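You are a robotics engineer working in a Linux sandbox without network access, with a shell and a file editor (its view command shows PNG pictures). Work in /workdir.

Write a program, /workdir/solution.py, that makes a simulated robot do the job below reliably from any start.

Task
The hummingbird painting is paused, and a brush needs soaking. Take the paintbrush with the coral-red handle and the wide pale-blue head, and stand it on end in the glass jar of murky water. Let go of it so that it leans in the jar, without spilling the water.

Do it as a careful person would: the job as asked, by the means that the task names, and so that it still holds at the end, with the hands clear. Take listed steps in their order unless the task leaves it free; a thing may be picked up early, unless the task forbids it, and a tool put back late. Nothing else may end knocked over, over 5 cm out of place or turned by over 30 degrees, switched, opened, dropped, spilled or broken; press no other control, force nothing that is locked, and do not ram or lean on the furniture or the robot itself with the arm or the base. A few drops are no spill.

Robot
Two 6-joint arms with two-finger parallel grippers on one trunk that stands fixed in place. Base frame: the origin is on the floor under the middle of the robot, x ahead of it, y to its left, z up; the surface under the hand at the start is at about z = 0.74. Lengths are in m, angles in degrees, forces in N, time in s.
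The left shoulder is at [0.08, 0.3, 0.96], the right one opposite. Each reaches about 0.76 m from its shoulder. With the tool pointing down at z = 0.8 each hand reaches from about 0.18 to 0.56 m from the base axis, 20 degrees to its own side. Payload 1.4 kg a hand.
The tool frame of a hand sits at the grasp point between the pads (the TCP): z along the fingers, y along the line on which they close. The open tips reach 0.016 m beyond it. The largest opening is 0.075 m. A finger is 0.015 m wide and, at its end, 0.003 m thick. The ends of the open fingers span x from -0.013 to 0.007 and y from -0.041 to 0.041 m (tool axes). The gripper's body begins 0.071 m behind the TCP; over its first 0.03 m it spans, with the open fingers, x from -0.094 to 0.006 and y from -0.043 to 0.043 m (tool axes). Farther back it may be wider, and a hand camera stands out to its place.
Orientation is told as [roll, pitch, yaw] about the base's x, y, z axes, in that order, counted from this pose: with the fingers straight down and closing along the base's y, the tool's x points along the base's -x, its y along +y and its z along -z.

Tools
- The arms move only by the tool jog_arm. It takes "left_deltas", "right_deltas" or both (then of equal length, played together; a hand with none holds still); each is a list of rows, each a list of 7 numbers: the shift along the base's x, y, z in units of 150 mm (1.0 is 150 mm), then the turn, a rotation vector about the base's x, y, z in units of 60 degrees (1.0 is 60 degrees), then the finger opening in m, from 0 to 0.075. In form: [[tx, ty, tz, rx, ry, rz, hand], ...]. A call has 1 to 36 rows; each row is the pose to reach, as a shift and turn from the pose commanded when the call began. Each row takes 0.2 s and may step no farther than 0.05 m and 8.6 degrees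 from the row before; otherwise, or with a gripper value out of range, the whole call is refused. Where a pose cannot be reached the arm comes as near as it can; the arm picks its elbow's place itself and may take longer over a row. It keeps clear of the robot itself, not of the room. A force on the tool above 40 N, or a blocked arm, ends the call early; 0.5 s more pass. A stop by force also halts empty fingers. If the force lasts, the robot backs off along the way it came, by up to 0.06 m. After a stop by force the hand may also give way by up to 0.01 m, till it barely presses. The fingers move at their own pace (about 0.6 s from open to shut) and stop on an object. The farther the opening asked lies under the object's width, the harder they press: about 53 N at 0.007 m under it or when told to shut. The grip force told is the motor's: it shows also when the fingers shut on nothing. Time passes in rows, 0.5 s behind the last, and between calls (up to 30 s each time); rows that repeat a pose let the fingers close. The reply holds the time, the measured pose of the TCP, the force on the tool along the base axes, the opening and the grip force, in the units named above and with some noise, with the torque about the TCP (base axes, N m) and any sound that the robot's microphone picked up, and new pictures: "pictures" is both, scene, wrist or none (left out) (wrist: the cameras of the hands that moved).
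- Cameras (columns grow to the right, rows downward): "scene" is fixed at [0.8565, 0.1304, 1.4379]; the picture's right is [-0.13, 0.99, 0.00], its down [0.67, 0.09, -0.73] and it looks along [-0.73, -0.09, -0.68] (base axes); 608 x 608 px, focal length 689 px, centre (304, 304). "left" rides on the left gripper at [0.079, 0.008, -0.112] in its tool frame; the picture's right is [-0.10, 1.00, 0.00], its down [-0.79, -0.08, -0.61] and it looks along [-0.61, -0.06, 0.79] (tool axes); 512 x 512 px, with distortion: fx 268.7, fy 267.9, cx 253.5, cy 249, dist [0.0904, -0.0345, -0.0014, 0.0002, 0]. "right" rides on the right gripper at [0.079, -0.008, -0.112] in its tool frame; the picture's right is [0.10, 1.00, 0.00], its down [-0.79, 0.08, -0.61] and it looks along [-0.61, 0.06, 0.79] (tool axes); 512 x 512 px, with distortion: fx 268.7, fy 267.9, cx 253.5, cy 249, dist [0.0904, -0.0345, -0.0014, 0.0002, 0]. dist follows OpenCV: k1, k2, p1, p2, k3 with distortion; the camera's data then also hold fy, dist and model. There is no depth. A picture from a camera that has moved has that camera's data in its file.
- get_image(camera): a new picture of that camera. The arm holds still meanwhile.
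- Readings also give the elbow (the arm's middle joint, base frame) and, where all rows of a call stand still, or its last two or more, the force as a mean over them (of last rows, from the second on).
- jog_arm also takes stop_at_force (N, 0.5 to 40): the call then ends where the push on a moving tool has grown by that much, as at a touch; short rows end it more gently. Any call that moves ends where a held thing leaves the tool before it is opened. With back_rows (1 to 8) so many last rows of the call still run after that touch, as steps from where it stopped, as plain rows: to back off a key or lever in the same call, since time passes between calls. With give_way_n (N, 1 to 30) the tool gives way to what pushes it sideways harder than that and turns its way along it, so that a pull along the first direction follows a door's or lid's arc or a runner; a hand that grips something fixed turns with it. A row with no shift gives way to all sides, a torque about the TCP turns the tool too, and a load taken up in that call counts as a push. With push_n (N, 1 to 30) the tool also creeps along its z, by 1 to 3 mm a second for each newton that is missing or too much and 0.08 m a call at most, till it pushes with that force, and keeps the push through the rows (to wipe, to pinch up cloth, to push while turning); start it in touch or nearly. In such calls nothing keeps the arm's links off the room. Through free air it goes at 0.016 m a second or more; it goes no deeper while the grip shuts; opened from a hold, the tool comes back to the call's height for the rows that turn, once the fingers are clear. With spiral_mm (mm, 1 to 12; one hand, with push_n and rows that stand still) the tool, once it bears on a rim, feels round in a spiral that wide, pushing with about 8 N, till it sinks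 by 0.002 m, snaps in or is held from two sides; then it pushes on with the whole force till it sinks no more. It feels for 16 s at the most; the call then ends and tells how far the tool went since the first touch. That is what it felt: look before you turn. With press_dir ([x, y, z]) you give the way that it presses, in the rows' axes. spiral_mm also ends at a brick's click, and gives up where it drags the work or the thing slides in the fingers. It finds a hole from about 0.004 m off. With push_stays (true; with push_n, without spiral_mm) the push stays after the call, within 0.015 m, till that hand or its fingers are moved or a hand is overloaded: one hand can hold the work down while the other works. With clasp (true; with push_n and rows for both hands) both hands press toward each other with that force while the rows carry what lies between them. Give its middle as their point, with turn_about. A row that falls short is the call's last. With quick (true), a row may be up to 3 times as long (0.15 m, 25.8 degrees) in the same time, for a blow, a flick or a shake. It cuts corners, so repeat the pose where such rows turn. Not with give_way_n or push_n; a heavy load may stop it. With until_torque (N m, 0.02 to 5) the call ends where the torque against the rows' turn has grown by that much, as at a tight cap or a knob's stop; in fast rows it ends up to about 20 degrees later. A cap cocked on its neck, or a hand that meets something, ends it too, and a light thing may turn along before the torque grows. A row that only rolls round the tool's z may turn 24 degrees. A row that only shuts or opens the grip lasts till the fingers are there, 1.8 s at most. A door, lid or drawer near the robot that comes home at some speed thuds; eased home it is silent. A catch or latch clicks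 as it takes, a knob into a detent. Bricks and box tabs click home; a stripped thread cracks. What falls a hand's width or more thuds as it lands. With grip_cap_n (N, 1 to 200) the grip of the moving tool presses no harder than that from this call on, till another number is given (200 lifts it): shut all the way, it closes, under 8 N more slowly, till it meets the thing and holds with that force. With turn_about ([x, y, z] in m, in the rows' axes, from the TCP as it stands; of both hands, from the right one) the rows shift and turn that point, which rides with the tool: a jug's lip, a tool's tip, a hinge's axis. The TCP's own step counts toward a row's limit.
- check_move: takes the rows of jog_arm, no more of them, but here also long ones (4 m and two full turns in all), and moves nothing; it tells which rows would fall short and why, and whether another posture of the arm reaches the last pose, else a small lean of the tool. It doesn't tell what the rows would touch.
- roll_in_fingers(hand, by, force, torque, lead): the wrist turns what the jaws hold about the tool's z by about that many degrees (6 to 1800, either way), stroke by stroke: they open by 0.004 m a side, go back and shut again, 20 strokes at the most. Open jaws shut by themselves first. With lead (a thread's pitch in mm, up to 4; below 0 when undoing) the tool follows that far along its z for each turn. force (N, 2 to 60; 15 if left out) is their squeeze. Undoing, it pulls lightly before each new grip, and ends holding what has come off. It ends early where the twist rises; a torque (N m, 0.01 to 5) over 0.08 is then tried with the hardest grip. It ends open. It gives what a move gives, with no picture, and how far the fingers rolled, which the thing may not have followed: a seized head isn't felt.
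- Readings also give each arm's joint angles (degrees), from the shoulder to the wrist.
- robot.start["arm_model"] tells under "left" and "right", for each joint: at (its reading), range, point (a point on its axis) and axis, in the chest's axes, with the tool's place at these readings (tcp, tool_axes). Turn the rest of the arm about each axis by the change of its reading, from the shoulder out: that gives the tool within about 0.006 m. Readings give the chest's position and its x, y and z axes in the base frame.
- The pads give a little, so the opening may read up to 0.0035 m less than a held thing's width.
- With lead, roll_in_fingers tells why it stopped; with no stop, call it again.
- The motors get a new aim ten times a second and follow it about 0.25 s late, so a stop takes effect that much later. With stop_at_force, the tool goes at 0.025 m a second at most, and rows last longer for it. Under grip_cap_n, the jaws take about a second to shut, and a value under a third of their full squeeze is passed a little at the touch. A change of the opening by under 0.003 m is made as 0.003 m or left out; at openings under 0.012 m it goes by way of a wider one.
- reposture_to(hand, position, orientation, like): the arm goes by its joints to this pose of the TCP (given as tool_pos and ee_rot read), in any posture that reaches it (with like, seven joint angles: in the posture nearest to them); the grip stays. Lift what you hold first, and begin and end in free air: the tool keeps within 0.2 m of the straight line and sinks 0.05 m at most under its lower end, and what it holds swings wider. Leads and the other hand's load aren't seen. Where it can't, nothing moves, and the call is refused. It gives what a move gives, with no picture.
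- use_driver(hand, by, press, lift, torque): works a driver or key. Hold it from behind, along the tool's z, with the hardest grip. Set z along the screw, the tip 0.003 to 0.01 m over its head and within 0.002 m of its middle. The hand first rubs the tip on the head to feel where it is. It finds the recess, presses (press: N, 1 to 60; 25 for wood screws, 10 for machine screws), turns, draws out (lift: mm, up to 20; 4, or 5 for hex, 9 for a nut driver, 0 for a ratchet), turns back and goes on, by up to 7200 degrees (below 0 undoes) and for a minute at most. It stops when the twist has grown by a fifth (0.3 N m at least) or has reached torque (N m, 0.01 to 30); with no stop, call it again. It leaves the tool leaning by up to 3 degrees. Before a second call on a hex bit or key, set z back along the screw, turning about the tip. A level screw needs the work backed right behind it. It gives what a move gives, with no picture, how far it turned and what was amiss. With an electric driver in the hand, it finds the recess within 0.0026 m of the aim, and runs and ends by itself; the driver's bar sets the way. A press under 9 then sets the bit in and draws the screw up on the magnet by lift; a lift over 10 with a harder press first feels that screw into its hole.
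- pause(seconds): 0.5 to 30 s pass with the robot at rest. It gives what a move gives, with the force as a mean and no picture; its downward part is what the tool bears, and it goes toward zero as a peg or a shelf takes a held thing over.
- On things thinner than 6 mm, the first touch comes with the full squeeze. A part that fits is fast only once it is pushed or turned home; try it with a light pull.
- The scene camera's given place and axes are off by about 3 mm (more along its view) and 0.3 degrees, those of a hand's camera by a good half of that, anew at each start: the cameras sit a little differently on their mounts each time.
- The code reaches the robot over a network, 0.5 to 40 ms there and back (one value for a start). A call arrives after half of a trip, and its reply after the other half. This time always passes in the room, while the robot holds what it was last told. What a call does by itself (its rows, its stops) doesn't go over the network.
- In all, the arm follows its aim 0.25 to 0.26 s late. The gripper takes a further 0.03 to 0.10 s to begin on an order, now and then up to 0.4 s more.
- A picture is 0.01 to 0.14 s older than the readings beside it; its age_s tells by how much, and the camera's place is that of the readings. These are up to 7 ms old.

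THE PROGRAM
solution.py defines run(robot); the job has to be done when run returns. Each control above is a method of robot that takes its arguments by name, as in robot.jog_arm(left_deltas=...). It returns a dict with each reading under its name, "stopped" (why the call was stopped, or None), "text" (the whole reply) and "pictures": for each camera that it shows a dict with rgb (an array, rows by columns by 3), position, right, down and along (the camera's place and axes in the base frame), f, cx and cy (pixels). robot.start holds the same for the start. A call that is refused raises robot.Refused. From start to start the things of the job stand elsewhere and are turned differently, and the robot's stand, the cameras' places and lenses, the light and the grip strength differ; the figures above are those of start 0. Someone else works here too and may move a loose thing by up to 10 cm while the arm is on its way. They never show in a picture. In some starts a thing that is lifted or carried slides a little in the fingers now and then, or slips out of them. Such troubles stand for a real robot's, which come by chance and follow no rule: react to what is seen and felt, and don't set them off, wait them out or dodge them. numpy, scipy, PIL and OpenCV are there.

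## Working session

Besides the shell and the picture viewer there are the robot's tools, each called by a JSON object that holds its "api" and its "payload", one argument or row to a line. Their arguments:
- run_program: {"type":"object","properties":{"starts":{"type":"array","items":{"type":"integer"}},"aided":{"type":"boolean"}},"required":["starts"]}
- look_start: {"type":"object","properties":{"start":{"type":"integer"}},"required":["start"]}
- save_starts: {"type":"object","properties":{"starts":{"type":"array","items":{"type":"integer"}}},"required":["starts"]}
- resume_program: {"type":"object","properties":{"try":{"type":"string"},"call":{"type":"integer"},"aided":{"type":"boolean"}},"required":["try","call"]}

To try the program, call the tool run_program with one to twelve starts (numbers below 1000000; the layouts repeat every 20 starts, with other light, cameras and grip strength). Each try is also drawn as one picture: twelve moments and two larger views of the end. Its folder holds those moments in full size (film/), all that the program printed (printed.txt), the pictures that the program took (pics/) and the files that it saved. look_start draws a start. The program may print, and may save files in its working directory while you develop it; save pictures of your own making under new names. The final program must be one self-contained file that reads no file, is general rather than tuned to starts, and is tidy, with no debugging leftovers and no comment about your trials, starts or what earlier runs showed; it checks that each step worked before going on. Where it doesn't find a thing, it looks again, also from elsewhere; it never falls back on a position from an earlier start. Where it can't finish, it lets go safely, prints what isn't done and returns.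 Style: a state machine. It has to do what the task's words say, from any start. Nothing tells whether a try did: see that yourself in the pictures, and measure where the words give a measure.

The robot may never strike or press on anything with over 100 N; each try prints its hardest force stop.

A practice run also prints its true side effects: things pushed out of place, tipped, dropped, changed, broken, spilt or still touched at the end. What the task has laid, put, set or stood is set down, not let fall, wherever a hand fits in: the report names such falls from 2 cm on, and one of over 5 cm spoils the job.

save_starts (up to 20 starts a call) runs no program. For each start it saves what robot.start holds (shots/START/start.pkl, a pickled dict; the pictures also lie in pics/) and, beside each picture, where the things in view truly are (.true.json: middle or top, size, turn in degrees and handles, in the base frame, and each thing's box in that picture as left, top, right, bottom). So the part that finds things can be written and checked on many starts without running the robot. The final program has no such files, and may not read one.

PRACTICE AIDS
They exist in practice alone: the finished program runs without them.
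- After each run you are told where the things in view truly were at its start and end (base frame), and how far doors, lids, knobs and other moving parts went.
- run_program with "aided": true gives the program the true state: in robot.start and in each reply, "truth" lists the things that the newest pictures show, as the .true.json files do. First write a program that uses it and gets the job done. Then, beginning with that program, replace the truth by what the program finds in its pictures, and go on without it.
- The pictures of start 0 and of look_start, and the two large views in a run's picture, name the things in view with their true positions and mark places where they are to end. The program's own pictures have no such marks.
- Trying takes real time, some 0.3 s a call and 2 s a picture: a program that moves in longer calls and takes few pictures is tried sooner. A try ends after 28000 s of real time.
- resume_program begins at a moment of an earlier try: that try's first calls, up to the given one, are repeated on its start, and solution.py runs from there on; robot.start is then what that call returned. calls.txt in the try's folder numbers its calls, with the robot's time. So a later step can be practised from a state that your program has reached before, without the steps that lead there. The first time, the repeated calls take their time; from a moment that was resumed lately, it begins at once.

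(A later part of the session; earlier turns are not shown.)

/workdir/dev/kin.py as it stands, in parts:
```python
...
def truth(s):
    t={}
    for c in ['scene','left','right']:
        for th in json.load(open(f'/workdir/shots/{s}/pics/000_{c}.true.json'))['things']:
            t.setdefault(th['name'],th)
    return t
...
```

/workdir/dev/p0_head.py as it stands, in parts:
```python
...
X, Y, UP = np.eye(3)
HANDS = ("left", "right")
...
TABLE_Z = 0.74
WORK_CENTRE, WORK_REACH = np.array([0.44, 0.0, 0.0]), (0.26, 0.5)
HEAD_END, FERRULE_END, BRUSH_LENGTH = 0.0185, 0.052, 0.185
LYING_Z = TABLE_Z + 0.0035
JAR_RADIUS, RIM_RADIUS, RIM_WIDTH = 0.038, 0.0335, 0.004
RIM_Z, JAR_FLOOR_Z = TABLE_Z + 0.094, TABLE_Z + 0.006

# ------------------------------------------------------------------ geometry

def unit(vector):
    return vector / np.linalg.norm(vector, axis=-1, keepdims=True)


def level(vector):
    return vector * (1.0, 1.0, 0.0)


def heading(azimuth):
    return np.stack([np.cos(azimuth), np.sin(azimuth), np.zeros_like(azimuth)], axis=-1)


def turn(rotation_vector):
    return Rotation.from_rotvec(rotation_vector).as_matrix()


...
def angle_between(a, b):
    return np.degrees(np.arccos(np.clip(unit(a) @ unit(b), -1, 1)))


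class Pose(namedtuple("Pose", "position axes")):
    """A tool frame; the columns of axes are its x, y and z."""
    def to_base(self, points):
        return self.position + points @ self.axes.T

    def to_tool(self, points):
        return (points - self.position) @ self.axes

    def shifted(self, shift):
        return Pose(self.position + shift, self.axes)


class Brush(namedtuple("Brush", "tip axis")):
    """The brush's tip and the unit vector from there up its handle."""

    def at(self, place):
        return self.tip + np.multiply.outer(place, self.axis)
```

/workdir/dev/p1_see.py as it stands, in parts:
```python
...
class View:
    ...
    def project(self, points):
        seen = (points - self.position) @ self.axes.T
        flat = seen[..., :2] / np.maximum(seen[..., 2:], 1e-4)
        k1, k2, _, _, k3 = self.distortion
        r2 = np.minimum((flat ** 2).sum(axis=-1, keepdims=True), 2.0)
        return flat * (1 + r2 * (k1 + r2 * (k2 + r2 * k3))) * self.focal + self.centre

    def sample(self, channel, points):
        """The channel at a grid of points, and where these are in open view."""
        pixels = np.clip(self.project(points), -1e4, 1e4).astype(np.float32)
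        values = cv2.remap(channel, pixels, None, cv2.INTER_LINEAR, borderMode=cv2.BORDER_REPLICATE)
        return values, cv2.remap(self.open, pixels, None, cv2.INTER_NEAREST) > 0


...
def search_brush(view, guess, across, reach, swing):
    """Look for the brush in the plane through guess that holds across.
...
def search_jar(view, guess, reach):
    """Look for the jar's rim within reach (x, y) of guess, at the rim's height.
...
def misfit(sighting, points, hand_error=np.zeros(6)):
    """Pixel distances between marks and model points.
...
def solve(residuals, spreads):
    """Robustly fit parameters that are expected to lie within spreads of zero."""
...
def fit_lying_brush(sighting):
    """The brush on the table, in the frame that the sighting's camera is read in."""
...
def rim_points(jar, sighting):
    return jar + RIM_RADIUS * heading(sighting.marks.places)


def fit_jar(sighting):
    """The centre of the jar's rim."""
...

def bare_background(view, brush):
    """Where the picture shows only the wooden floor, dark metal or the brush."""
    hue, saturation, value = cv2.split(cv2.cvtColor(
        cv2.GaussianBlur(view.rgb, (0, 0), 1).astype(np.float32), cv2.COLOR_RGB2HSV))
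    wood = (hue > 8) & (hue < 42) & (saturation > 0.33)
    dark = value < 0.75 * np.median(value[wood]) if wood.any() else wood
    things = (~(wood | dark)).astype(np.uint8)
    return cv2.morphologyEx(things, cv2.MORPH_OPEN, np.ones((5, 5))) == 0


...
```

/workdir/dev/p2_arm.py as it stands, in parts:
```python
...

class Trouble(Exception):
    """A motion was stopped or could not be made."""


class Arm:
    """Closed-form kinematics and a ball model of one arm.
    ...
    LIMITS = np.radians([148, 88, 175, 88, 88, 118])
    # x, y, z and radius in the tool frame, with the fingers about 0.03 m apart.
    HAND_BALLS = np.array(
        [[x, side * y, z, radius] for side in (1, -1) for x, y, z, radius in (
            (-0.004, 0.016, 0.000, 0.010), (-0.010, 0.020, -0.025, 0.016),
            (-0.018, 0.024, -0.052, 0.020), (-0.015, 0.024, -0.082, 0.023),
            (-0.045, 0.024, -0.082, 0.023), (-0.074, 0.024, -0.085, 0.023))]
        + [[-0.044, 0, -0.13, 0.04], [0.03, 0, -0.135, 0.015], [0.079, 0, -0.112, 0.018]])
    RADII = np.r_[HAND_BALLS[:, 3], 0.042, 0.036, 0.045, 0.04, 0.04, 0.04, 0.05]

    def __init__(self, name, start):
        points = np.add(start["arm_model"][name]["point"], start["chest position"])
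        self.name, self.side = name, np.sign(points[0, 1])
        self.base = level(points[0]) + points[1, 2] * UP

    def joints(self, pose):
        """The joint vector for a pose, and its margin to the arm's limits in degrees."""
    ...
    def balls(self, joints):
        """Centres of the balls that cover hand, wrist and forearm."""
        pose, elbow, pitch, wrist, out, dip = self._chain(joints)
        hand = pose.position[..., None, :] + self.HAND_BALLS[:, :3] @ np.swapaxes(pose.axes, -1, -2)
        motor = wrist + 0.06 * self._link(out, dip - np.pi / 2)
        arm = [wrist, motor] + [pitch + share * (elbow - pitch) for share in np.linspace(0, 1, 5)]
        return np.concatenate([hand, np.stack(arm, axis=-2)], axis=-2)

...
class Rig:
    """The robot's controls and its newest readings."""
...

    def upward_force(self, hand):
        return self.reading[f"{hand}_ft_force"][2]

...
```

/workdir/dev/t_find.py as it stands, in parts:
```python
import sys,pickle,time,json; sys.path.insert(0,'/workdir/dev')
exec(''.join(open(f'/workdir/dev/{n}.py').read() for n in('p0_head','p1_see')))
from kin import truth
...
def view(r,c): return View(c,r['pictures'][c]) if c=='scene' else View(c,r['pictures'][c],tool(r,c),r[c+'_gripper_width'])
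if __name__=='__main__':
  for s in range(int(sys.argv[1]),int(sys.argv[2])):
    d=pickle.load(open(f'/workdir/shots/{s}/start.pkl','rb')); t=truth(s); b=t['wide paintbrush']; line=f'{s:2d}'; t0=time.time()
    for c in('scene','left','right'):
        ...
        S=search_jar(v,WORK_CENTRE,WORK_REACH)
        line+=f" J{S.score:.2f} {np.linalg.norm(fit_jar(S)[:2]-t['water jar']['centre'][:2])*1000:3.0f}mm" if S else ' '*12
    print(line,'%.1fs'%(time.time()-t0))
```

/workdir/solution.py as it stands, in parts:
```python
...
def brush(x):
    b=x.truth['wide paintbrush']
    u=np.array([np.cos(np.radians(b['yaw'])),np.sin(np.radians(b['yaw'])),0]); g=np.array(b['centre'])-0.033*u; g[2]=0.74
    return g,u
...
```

View /tmp/a.png

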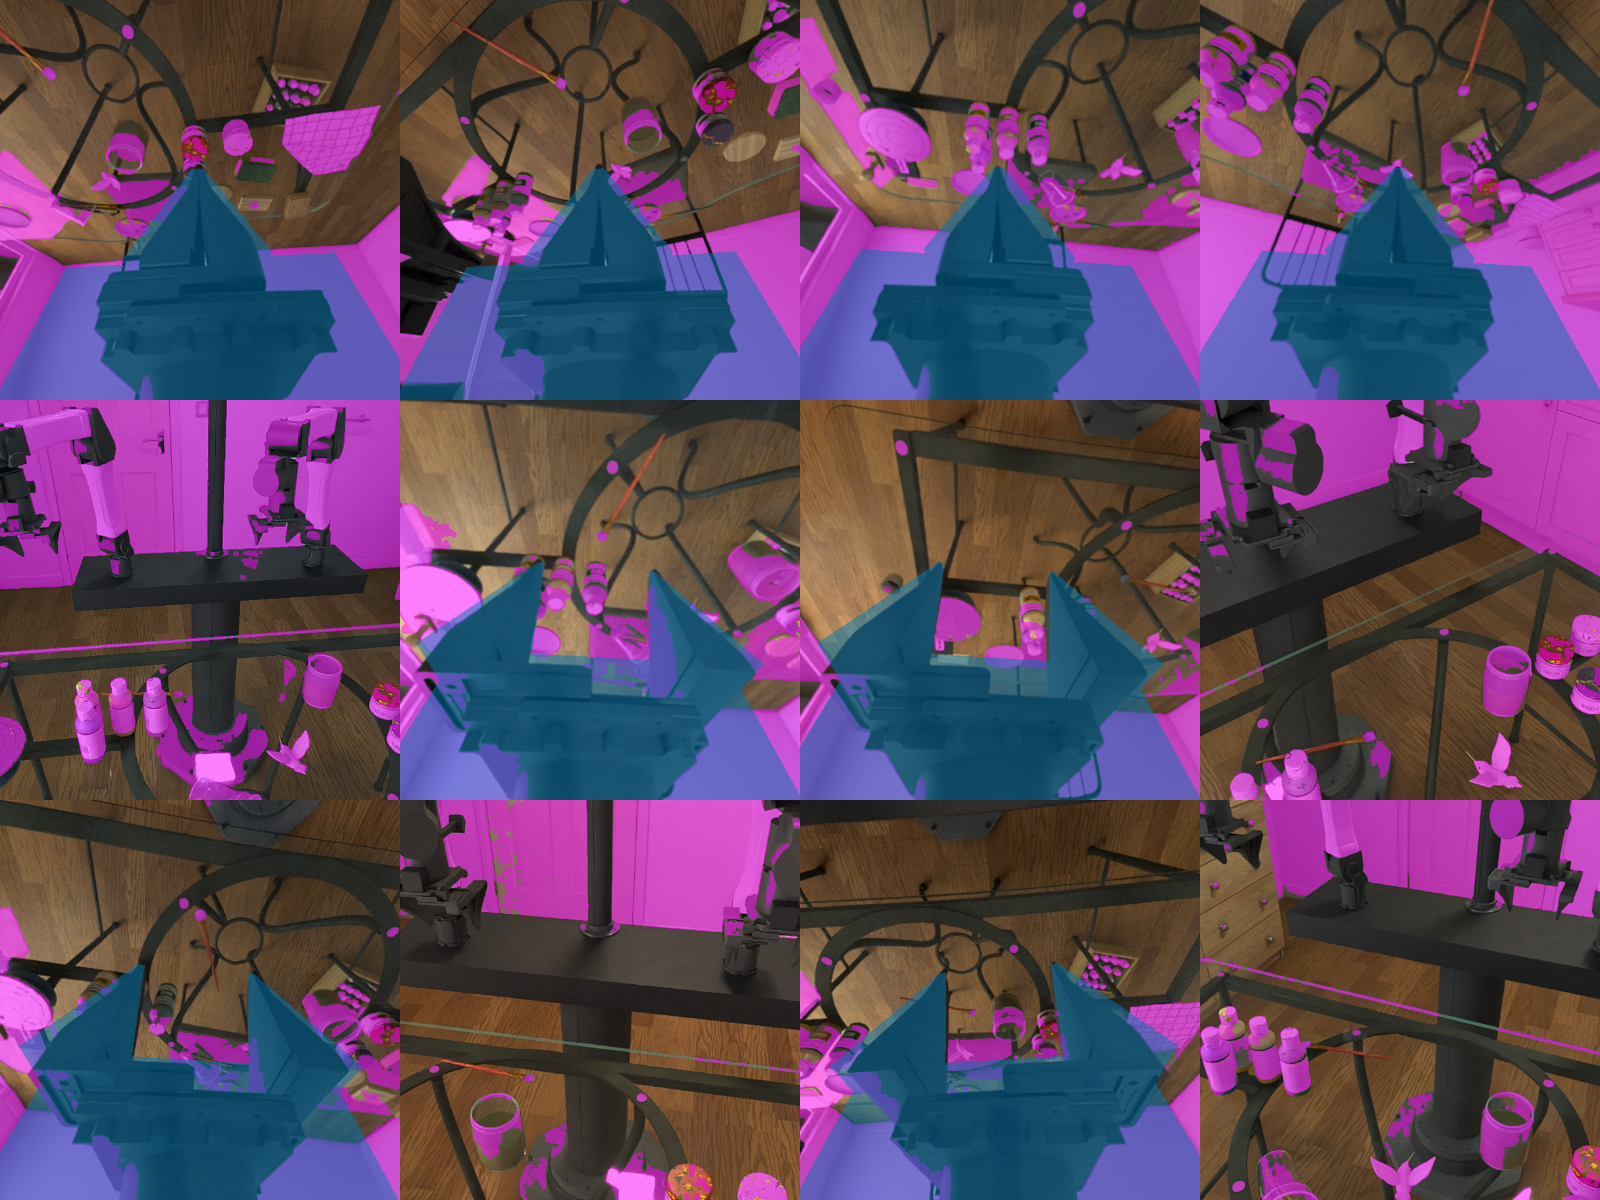

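```bash
cd /workdir/dev
python3 - <<'E'
s=open('p1_see.py').read()
a=s.index('def bare_background')
s=s[:a]+'''def find_lying_brush(view, near=None):
    """The brush on the table, anywhere or close to where it is expected, or None."""
    if near is None:
        anywhere = Brush(WORK_CENTRE + LYING_Z * UP - FERRULE_END * X, X)
        sighting, least = search_brush(view, anywhere, Y, WORK_REACH, 180), 1.1
    else:
        sighting, least = search_brush(view, near, unit(np.cross(UP, near.axis)), (0.05, 0.05), 25), 0.6
    return fit_lying_brush(sighting) if sighting and sighting.score > least else None


def find_jar(view):
    sighting = search_jar(view, WORK_CENTRE, WORK_REACH)
    return fit_jar(sighting) if sighting and sighting.score > 0.72 else None


def sight_brush(view, guess, slack, swing):
    """The brush in the air near guess, unless the camera sees it nearly end-on."""
    across = np.cross(guess.axis, unit(guess.at(BRUSH_LENGTH / 2) - view.position))
    if np.linalg.norm(across) < 0.45:
        return None
    sighting = search_brush(view, guess, unit(across), slack, swing)
    return sighting if sighting and sighting.score > 0.45 else None


def sight_jar(view, guess, slack):
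    sighting = search_jar(view, guess, (slack, slack))
    return sighting if sighting and sighting.score > 0.65 else None


def fit_scene(brush, jar, brush_sightings, jar_sightings, hold=None):
    """Fit brush and jar to all cameras at once, along with each hand's true pose.

    hold is the hand, its pose and the brush in its tool frame, if the brush is
    held. Returns the brush, the jar and the hands' errors.
    """
    def unpack(p):
        axis = turn(p[3:6]) @ brush.axis
        return (Brush(brush.at(GRIP_PLACE) + p[:3] - GRIP_PLACE * axis, axis), jar + (p[6], p[7], 0),
                {"left": p[8:14], "right": p[14:20], "scene": np.zeros(6)})

    def residuals(p):
        new_brush, new_jar, errors = unpack(p)
        parts = [misfit(s, new_brush.at(s.marks.places), errors[s.view.name]) for s in brush_sightings]
        parts += [0.5 * misfit(s, rim_points(new_jar, s), errors[s.view.name]) for s in jar_sightings]
        if hold:
            hand, pose, held = hold
            parts.append(grip_misfit(new_brush.seen_from(pose.corrected(errors[hand])), held))
        return np.concatenate(parts)

    return unpack(solve(residuals, np.r_[[0.05] * 3, [0.5] * 3, 0.05, 0.05, HAND_ERROR, HAND_ERROR]))


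def grip_misfit(brush, held):
    """How far a brush in the tool frame is from lying between the pads as it did."""
    place = brush.place_of(PINCH)
    return np.r_[(brush.at(place) - PINCH) / (0.003, 0.002, 0.003),
                 (brush.axis - held.axis) / (0.08, 0.05, 0.08),
                 (place - held.place_of(PINCH)) / 0.01]


def possible_things(view):
    """Where the picture shows more than the wooden floor and dark metal."""
    hue, saturation, value = cv2.split(cv2.cvtColor(
        cv2.GaussianBlur(view.rgb, (0, 0), 1).astype(np.float32), cv2.COLOR_RGB2HSV))
    wood = (hue > 8) & (hue < 42) & (saturation > 0.33)
    dark = value < 0.65 * np.median(value[wood]) if wood.any() else wood
    return ndimage.binary_opening(~(wood | dark), np.ones((5, 5)))


'''
open('p1_see.py','w').write(s)
s=open('p0_head.py').read()
s=s.replace('''        return Pose(self.position + shift, self.axes)
''','''        return Pose(self.position + shift, self.axes)

    def corrected(self, error):
        return Pose(self.position + error[:3], turn(error[3:]) @ self.axes)
''')
s=s.replace('''        return self.tip + np.multiply.outer(place, self.axis)
''','''        return self.tip + np.multiply.outer(place, self.axis)

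    def place_of(self, point):
        return (point - self.tip) @ self.axis

    def seen_from(self, pose):
        return Brush(pose.to_tool(self.tip), self.axis @ pose.axes)

    def carried_by(self, pose):
        return Brush(pose.to_base(self.tip), pose.axes @ self.axis)
''')
s=s.replace('''

# ------------------------------------------------------------------ geometry''','''
# The robot (m, rad).
SHELF = np.array([[-0.2, -0.43, 0.80], [0.175, 0.43, 0.87]])
PINCH = np.array([-0.004, 0.0, 0.012])  # the held handle's middle, in the tool frame
HAND_ERROR = np.array([0.007] * 3 + [0.05] * 3)  # usual shift and turn of a hand from its reading

# How the job is done.
GRIP_PLACE = 0.116  # far enough up the handle for the fingers to stay above the rim
OPENING = 0.032
LOOK_HEIGHT = 0.10
LEAN = np.radians(22)
# The tip's way into the jar: its offset from the middle towards the lean, and its height.
WAY_IN = ((0.004, RIM_Z + 0.045), (0.004, RIM_Z + 0.015), (-0.001, RIM_Z - 0.02),
          (-0.007, RIM_Z - 0.048), (-0.017, JAR_FLOOR_Z + 0.004))


# ------------------------------------------------------------------ geometry''')
open('p0_head.py','w').write(s)
E
cat > p3_plan.py <<'E'
# ------------------------------------------------------------------ planning

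# tilt leans the fingers towards the brush's head; side is +1 if the head lies
# on the camera's side of the hand and -1 if it lies on the other.
Grasp = namedtuple("Grasp", "hand place tilt side")
# spot is where to lay the brush down for a second grasp, or None to go straight to the jar.
Plan = namedtuple("Plan", "room grasp spot")


def grasp_pose(grasp, brush, facing=-UP):
    """The tool pose that holds the brush, the fingers pointing as nearly as they can along facing."""
    across = unit(facing - (facing * brush.axis).sum(-1, keepdims=True) * brush.axis)
    cos, sin = np.cos(np.radians(grasp.tilt)), np.sin(np.radians(grasp.tilt))
    x, z = -grasp.side * (cos * brush.axis + sin * across), cos * across - sin * brush.axis
    axes = np.stack([x, np.cross(z, x), z], axis=-1)
    return Pose(brush.at(grasp.place) - axes @ PINCH, axes)


def aimed_pose(position, azimuth, tilt):
    """The tool pose whose fingers swing up from straight down by tilt, towards azimuth (degrees)."""
    return Pose(np.array(position),
                Rotation.from_euler("yz", (180 - tilt, azimuth), degrees=True).as_matrix())


def brush_in_jar(arm, jar, stage):
    """The brush at a stage of WAY_IN, and the way it leans: away from the arm."""
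    offset, height = WAY_IN[stage]
    away = unit(level(jar - arm.base))
    return Brush(level(jar) + offset * away + height * UP, np.cos(LEAN) * UP + np.sin(LEAN) * away), away


class Clutter:
    """The space over the table that no picture has shown to be empty."""

    CELL, CORNER, SHAPE = 0.015, np.array([0.11, -0.6, TABLE_Z + 0.015]), (48, 81, 14)
    LAYERS = 8  # the things on the table are no taller than this many cells

    def __init__(self):
        self.cells = self.CORNER + self.CELL * np.moveaxis(np.indices(self.SHAPE), 0, -1)
        self.empty = np.zeros(self.SHAPE, bool)
        self.empty[:, :, self.LAYERS:] = True
        self.empty[self.cells[..., 0] < SHELF[1, 0] + 0.04] = True

    def carve(self, view, robot_balls):
        hidden = possible_things(view).astype(np.uint8)
        for centre, radius in robot_balls:
            depth = (centre - view.position) @ view.axes[2]
            if depth > radius:
                cv2.circle(hidden, view.project(centre).astype(int), int(radius / depth * view.focal[0]), 1, -1)
        error = view.focal[0] * (0.012 if view.tool is None else 0.07)
        gap = cv2.distanceTransform(1 - hidden, cv2.DIST_L2, 3)
        gaps, visible = view.sample(gap, self.cells.reshape(self.SHAPE[0], -1, 3))
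        self.empty |= ((gaps > error) & visible).reshape(self.SHAPE)

    def distance_field(self, jar):
        """Distance to the nearest cell that may hold a standing thing other than the jar."""
        filled = ~self.empty & (np.linalg.norm(level(self.cells - jar), axis=-1) > 0.075)
        filled &= np.cumsum(filled, axis=2) >= 0.7 * np.arange(1, self.SHAPE[2] + 1)
        return ndimage.distance_transform_edt(~filled, sampling=self.CELL)


class Planner:
    """Chooses grasps and paths by their room: the spare distance (m) to obstacles and joint limits."""

    ENOUGH = 0.02

    def __init__(self, rig, jar, clutter):
        self.rig, self.jar, self.field = rig, jar, clutter.distance_field(jar)

    def gaps(self, centres, radii):
        """Spare distance from balls to the jar, the robot's shelf and the clutter."""
        to_jar = np.hypot(np.maximum(np.linalg.norm(level(centres - self.jar), axis=-1) - JAR_RADIUS, 0),
                          np.maximum(centres[..., 2] - RIM_Z, 0))
        to_shelf = np.linalg.norm(centres - np.clip(centres, *SHELF), axis=-1)
        index = np.moveaxis((centres - Clutter.CORNER) / Clutter.CELL, -1, 0)
        to_clutter = ndimage.map_coordinates(self.field, index, order=1, mode="nearest")
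        return (np.minimum(np.minimum(to_jar, to_shelf) - 0.015, to_clutter) - radii).min(axis=-1)

    def room(self, hand, pose, obstacles=True):
        arm = self.rig.arms[hand]
        joints, margin = arm.joints(pose)
        room = np.minimum(0.002 * (margin - 6), self.ENOUGH)
        room = np.where(margin < 2, room - 0.1, room)
        return np.minimum(room, self.gaps(arm.balls(joints), arm.RADII)) if obstacles else room

    def room_to_pick(self, grasp, brush):
        pose = grasp_pose(grasp, brush)
        return np.min([self.room(grasp.hand, pose.shifted(share * LOOK_HEIGHT * UP))
                       for share in (0, 0.5, 1)], axis=0)

    def room_to_insert(self, grasp):
        arm = self.rig.arms[grasp.hand]
        first, last = (grasp_pose(grasp, *brush_in_jar(arm, self.jar, stage)) for stage in (0, -1))
        joints, _ = arm.joints(last)
        return min(self.room(grasp.hand, first.shifted(0.03 * UP)), self.room(grasp.hand, last, False),
                   self.gaps(arm.balls(joints)[arm.CAMERA_BALL], arm.RADII[arm.CAMERA_BALL]))

    def plan(self, brush):
        finals = [Grasp(hand, GRIP_PLACE, tilt, 1) for tilt in (15, 8, 0) for hand in HANDS]
        finals = {grasp: self.room_to_insert(grasp) for grasp in finals}
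        direct = max((Plan(min(room, self.room_to_pick(grasp, brush)), grasp, None)
                      for grasp, room in finals.items()), key=lambda plan: plan.room)
        if direct.room >= 0:
            return direct
        spots, room = self.spots()
        room = np.minimum(room, np.max([np.minimum(self.room_to_pick(grasp, spots), to_insert)
                                        for grasp, to_insert in finals.items()], axis=0) - 0.008)
        spots, room = Brush(spots.tip[room > -0.02], spots.axis[room > -0.02]), room[room > -0.02]
        effort = (0.03 * np.linalg.norm(spots.at(0.09) - brush.at(0.09), axis=-1)
                  - 0.002 * spots.axis @ brush.axis)
        best, best_merit = direct, direct.room - 0.03
        for choice in product(HANDS, (0.085, 0.1, GRIP_PLACE), (0, 10, -10), (1, -1)):
            grasp = Grasp(*choice)
            to_pick = self.room_to_pick(grasp, brush)
            if to_pick > -0.05 and len(room):
                to_lay = np.minimum(room, self.room_to_pick(grasp, spots))
                merit = np.minimum(to_pick, to_lay) + 0.3 * (to_pick + to_lay) - effort - 1e-4 * abs(grasp.tilt)
                i = np.argmax(merit)
                if merit[i] > best_merit:
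                    best_merit = merit[i]
                    best = Plan(min(to_pick, to_lay[i]), grasp, Brush(spots.tip[i], spots.axis[i]))
        return best

    def spots(self):
        """Ways to lay the brush down well inside the table's front edge, and their room."""
        x, y, azimuth = np.reshape(np.meshgrid(np.arange(0.36, 0.49, 0.03), np.arange(-0.15, 0.16, 0.03),
                                               np.radians(np.arange(0, 360, 15))), (3, -1))
        axis = heading(azimuth)
        spots = Brush(np.stack([x, y, 0 * x + LYING_Z], axis=-1) - BRUSH_LENGTH / 2 * axis, axis)
        points = np.swapaxes(spots.at(np.linspace(0, BRUSH_LENGTH, 9)), 0, 1)
        return spots, np.minimum(self.gaps(points, 0.02), points[..., 0].min(axis=1) - 0.28)

    def route(self, hand, goal, held=None):
        """A path to goal: up, across by the joints, and down, rising no more than is needed."""
        arm, start, best = self.rig.arms[hand], self.rig.pose(hand), (-np.inf, None)
        for lifts in sorted(product((0, 0.03, 0.06, 0.1, 0.14, 0.18), repeat=2), key=sum):
            (first, last), margins = zip(*(arm.joints(pose.shifted(lift * UP))
                                           for pose, lift in zip((start, goal), lifts)))
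            if any(lift > 0 and margin < 3 for lift, margin in zip(lifts, margins)):
                continue
            joints = np.linspace(first, last, 3 + int(np.abs(last - first).sum() / 0.13))
            poses = [Pose(*pose) for pose in zip(*arm.pose(joints))]
            centres, radii = arm.balls(joints), arm.RADII
            if held:
                load = [held.carried_by(pose).at(np.linspace(0, BRUSH_LENGTH, 9)) for pose in poses]
                centres, radii = np.concatenate([centres, load], axis=1), np.r_[radii, [0.012] * 9]
            room = min(self.gaps(centres, radii).min(), self.gap_to_other_arm(hand, centres, radii),
                       (centres[..., 2] - radii).min() - TABLE_Z - 0.015)
            if room > best[0] + 0.002:
                best = room, poses + [goal]
            if room > 0.01:
                break
        return best[1]

    def gap_to_other_arm(self, hand, centres, radii):
        others = self.rig.balls(other(hand))
        distances = np.linalg.norm(centres[..., None, :] - others, axis=-1)
        return (distances - radii[:, None] - Arm.RADII).min() - 0.025

    def watch_pose(self, holder):
        """Where the free hand's camera sees brush and jar from the side of the lean."""
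        hand, options = other(holder), []
        arm, away = self.rig.arms[hand], self.jar - self.rig.arms[holder].base
        for apart, distance in product(range(45, 100, 5), (0.18, 0.21)):
            azimuth = np.arctan2(away[1], away[0]) - arm.side * np.radians(apart)
            pose = aimed_pose(level(self.jar) - distance * heading(azimuth) + (RIM_Z + 1.17 * distance) * UP,
                              np.degrees(azimuth), 43)
            room = min(self.room(hand, pose),
                       self.gap_to_other_arm(hand, arm.balls(arm.joints(pose)[0]), arm.RADII))
            options.append((room - 1e-4 * abs(apart - 80) - 0.1 * distance, pose))
        return max(options, key=lambda option: option[0])[1]


E
python3 - <<'E'
s=open('p2_arm.py').read()
s=s.replace('''    RADII = np.r_''','''    CAMERA_BALL = [len(HAND_BALLS) - 1]
    RADII = np.r_''')
s=s.replace('''    def upward_force''','''    def balls(self, hand):
        arm = self.arms[hand]
        return arm.balls(arm.joints(self.pose(hand))[0])

    def upward_force''')
s=s.replace('''class Trouble(''','''def other(hand):
    return HANDS[1 - HANDS.index(hand)]


class Trouble(''')
open('p2_arm.py','w').write(s)
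E
cat > t_plan.py <<'E'
from t_find import *
exec(''.join(open(f'/workdir/dev/{n}.py').read() for n in('p2_arm','p3_plan')))
class FR: pass
def setup(s):
    d=pickle.load(open(f'/workdir/shots/{s}/start.pkl','rb')); r=FR(); r.start=d; return d,Rig(r),truth(s)
def true_brush(b):
    t=np.radians(b['tilt']); u=heading(np.radians(b['yaw']))*np.cos(t)-UP*np.sin(t); return Brush(np.array(b['centre'])+0.0925*u,-u)
def px(p): return (int((0.6-p[1])*330),int((0.8-p[0])*330))
if __name__=='__main__':
    ims=[]
    for s in range(20):
        d,rig,t=setup(s); C=Clutter(); t0=time.time()
        for c in('scene','left','right'):
            C.carve(view(d,c),[b for h in HANDS if h!=c for b in zip(rig.balls(h),Arm.RADII)])
        jar=level(np.array(t['water jar']['centre']))+RIM_Z*UP; B=true_brush(t['wide paintbrush']); P=Planner(rig,jar,C); p=P.plan(B)
        q=''
        if p.spot: p2=P.plan(p.spot); q=f"-> {p.spot.at(0.09)[:2].round(2)} turn {angle_between(p.spot.axis,B.axis):.0f} then {p2.room*1000:.0f} {tuple(p2.grasp)} {p2.spot is None}"
        print(s,f'{p.room*1000:.0f}',tuple(p.grasp),q,'%.1fs'%(time.time()-t0))
        im=np.full((230,400,3),255,np.uint8); H=(P.field==0).sum(2)
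        for i,j in zip(*np.nonzero(H)): cv2.circle(im,px(C.cells[i,j,0]),3,(int(230-25*H[i,j]),)*3,-1)
        for n,th in t.items():
            if n.startswith(('bottle of','pot of','water')): cv2.circle(im,px(th['centre']),int(th['size'][0]*165),(0,160,0),1)
        for b,col in((B,(0,0,255)),(p.spot,(255,0,0))):
            if b: cv2.line(im,px(b.tip),px(b.at(.185)),col,1); cv2.circle(im,px(b.tip),3,col,-1)
        cv2.putText(im,str(s),(190,20),0,.6,(255,0,255),2); cv2.rectangle(im,(0,0),(399,229),(0,0,0)); ims.append(im)
    cv2.imwrite('/tmp/a.png',np.vstack([np.hstack(ims[i:i+4]) for i in range(0,20,4)]))
    a=rig.arms['left']; q,_=a.joints(rig.pose('left')); print(a.pose(q).position-rig.pose('left').position,abs(a.pose(q).axes-rig.pose('left').axes).max(),aimed_pose([0,0,0],0,30).axes.round(2))
E
python3 t_plan.py
```

```text
0 20 ('right', 0.116, 15, 1)  0.1s
1 10 ('right', 0.116, 10, -1) -> [ 0.45 -0.03] turn 37 then 20 ('right', 0.116, 0, 1) True 0.2s
2 -9 ('right', 0.085, -10, 1) -> [ 0.36 -0.09] turn 21 then 13 ('right', 0.116, 0, 1) True 0.4s
3 12 ('right', 0.085, 0, -1) -> [ 0.36 -0.06] turn 17 then 20 ('left', 0.116, 0, 1) True 0.5s
4 16 ('right', 0.116, 0, 1)  0.1s
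5 12 ('right', 0.085, 0, -1) -> [ 0.36 -0.06] turn 38 then 20 ('left', 0.116, 0, 1) True 0.3s
6 12 ('right', 0.085, 0, 1) -> [ 0.42 -0.03] turn 23 then 20 ('left', 0.116, 15, 1) True 0.3s
7 20 ('right', 0.116, 0, 1)  0.1s
8 12 ('left', 0.085, 0, -1) -> [0.36 0.03] turn 64 then 20 ('left', 0.116, 15, 1) True 0.4s
9 12 ('right', 0.085, 0, -1) -> [ 0.39 -0.06] turn 40 then 20 ('left', 0.116, 15, 1) True 0.3s
10 20 ('left', 0.116, 15, 1)  0.1s
11 12 ('left', 0.1, 0, 1) -> [0.36 0.06] turn 31 then 20 ('left', 0.116, 15, 1) True 0.4s
12 12 ('right', 0.085, 0, -1) -> [ 0.36 -0.12] turn 18 then 20 ('right', 0.116, 15, 1) True 0.3s
13 20 ('right', 0.116, 8, 1)  0.1s
14 20 ('right', 0.116, 0, 1)  0.1s
15 9 ('right', 0.116, 15, 1)  0.1s
16 12 ('right', 0.116, 0, 1) -> [ 0.36 -0.09] turn 38 then 20 ('left', 0.116, 15, 1) True 0.3s
17 7 ('right', 0.116, 0, 1)  0.1s
18 20 ('right', 0.116, 8, 1)  0.1s
19 19 ('left', 0.116, 0, 1)  0.1s
[-5.55111512e-17 -2.77555756e-17  0.00000000e+00] 2.220446049250313e-16 [[-0.87  0.    0.5 ]
 [ 0.    1.    0.  ]
 [-0.5   0.   -0.87]]
```

View /tmp/a.png

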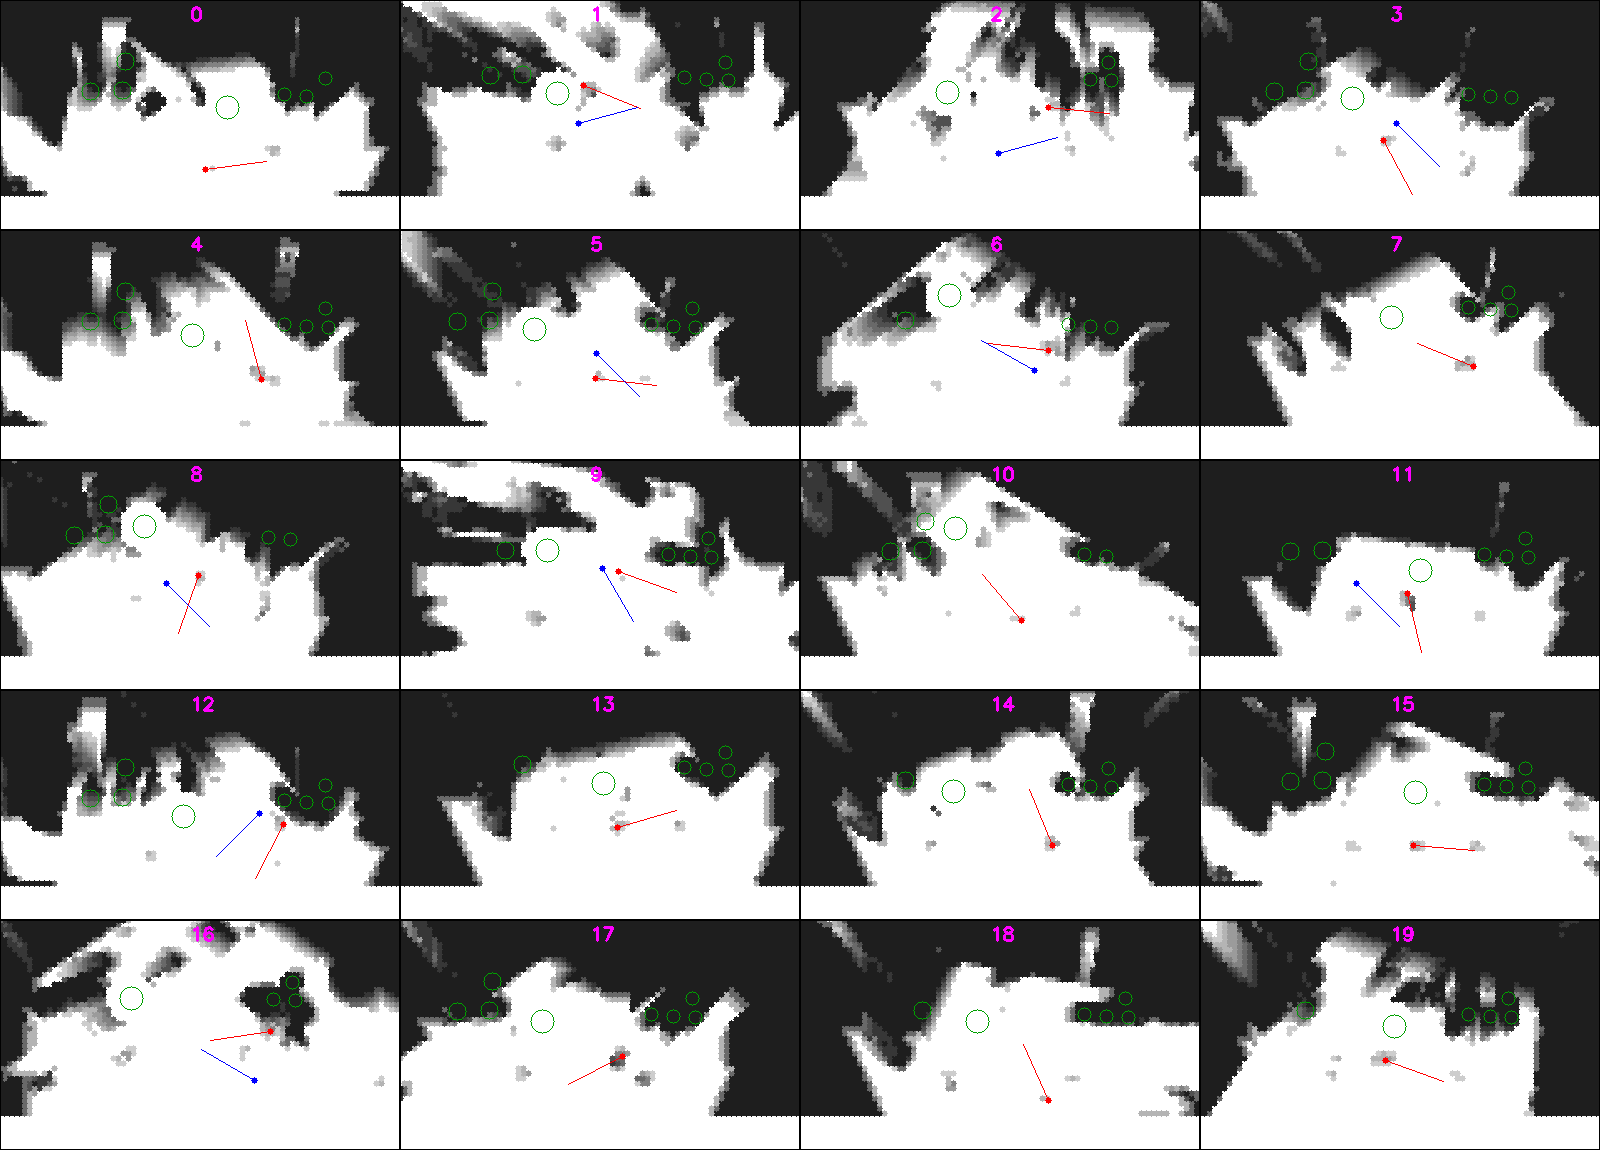

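```bash
cd /workdir && ls -la . dev && cat dev/p0_head.py
```

```text
.:
total 40
drwxr-xr-x  7 agent agent 4096 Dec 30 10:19 .
drwxr-xr-x 22 root  root  4096 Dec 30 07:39 ..
drwxr-xr-x  2 agent agent 4096 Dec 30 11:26 dev
drwxr-xr-x  2 agent agent 4096 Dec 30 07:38 pics
drwxr-xr-x  5 agent agent 4096 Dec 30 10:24 runs
drwxr-xr-x 42 agent agent 4096 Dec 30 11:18 shots
-rw-r--r--  1 agent agent 6953 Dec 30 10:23 solution.py
drwxr-xr-x  3 agent agent 4096 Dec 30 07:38 start0

dev:
total 92
drwxr-xr-x 2 agent agent  4096 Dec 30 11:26 .
drwxr-xr-x 7 agent agent  4096 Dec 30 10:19 ..
-rw-r--r-- 1 agent agent  1446 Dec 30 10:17 camerr.py
-rw-r--r-- 1 agent agent  2747 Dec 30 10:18 kin.py
-rw-r--r-- 1 agent agent  1941 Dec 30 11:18 meas.py
-rw-r--r-- 1 agent agent   701 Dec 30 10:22 mont.py
-rw-r--r-- 1 agent agent  3189 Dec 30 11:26 p0_head.py
-rw-r--r-- 1 agent agent 15312 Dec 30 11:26 p1_see.py
-rw-r--r-- 1 agent agent  7084 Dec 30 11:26 p2_arm.py
-rw-r--r-- 1 agent agent  9590 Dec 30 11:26 p3_plan.py
-rw-r--r-- 1 agent agent   656 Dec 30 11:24 t_bg.py
-rw-r--r-- 1 agent agent   810 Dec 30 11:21 t_chan.py
-rw-r--r-- 1 agent agent  1352 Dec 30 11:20 t_find.py
-rw-r--r-- 1 agent agent  1993 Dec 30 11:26 t_plan.py
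-rw-r--r-- 1 agent agent  1633 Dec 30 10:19 x1.py
-rw-r--r-- 1 agent agent  3723 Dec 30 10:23 x2.py
-rw-r--r-- 1 agent agent  3230 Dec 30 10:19 x_base.py
"""Stand the coral-handled paintbrush, head down, in the jar of water.

The brush is pinched by its handle, turned upright, steered into the jar under
the eyes of all three cameras and let go leaning. If no arm reaches both the
brush as it lies and the jar, the brush is first laid down where one does.
"""
from collections import namedtuple
from itertools import product

import cv2
import numpy as np
from scipy import ndimage
from scipy.optimize import least_squares
from scipy.spatial.transform import Rotation

X, Y, UP = np.eye(3)
HANDS = ("left", "right")

# The table and the things of the job (m). Places on the brush count from its tip.
TABLE_Z = 0.74
WORK_CENTRE, WORK_REACH = np.array([0.44, 0.0, 0.0]), (0.26, 0.5)
HEAD_END, FERRULE_END, BRUSH_LENGTH = 0.0185, 0.052, 0.185
LYING_Z = TABLE_Z + 0.0035
JAR_RADIUS, RIM_RADIUS, RIM_WIDTH = 0.038, 0.0335, 0.004
RIM_Z, JAR_FLOOR_Z = TABLE_Z + 0.094, TABLE_Z + 0.006

# The robot (m, rad).
SHELF = np.array([[-0.2, -0.43, 0.80], [0.175, 0.43, 0.87]])
PINCH = np.array([-0.004, 0.0, 0.012])  # the held handle's middle, in the tool frame
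HAND_ERROR = np.array([0.007] * 3 + [0.05] * 3)  # usual shift and turn of a hand from its reading

# How the job is done.
GRIP_PLACE = 0.116  # far enough up the handle for the fingers to stay above the rim
OPENING = 0.032
LOOK_HEIGHT = 0.10
LEAN = np.radians(22)
# The tip's way into the jar: its offset from the middle towards the lean, and its height.
WAY_IN = ((0.004, RIM_Z + 0.045), (0.004, RIM_Z + 0.015), (-0.001, RIM_Z - 0.02),
          (-0.007, RIM_Z - 0.048), (-0.017, JAR_FLOOR_Z + 0.004))


# ------------------------------------------------------------------ geometry

def unit(vector):
    return vector / np.linalg.norm(vector, axis=-1, keepdims=True)


def level(vector):
    return vector * (1.0, 1.0, 0.0)


def heading(azimuth):
    return np.stack([np.cos(azimuth), np.sin(azimuth), np.zeros_like(azimuth)], axis=-1)


def turn(rotation_vector):
    return Rotation.from_rotvec(rotation_vector).as_matrix()


def turn_between(axes, other_axes):
    return Rotation.from_matrix(other_axes @ axes.T).as_rotvec()


def angle_between(a, b):
    return np.degrees(np.arccos(np.clip(unit(a) @ unit(b), -1, 1)))


class Pose(namedtuple("Pose", "position axes")):
    """A tool frame; the columns of axes are its x, y and z."""

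    def to_base(self, points):
        return self.position + points @ self.axes.T

    def to_tool(self, points):
        return (points - self.position) @ self.axes

    def shifted(self, shift):
        return Pose(self.position + shift, self.axes)

    def corrected(self, error):
        return Pose(self.position + error[:3], turn(error[3:]) @ self.axes)


class Brush(namedtuple("Brush", "tip axis")):
    """The brush's tip and the unit vector from there up its handle."""

    def at(self, place):
        return self.tip + np.multiply.outer(place, self.axis)

    def place_of(self, point):
        return (point - self.tip) @ self.axis

    def seen_from(self, pose):
        return Brush(pose.to_tool(self.tip), self.axis @ pose.axes)

    def carried_by(self, pose):
        return Brush(pose.to_base(self.tip), pose.axes @ self.axis)
```

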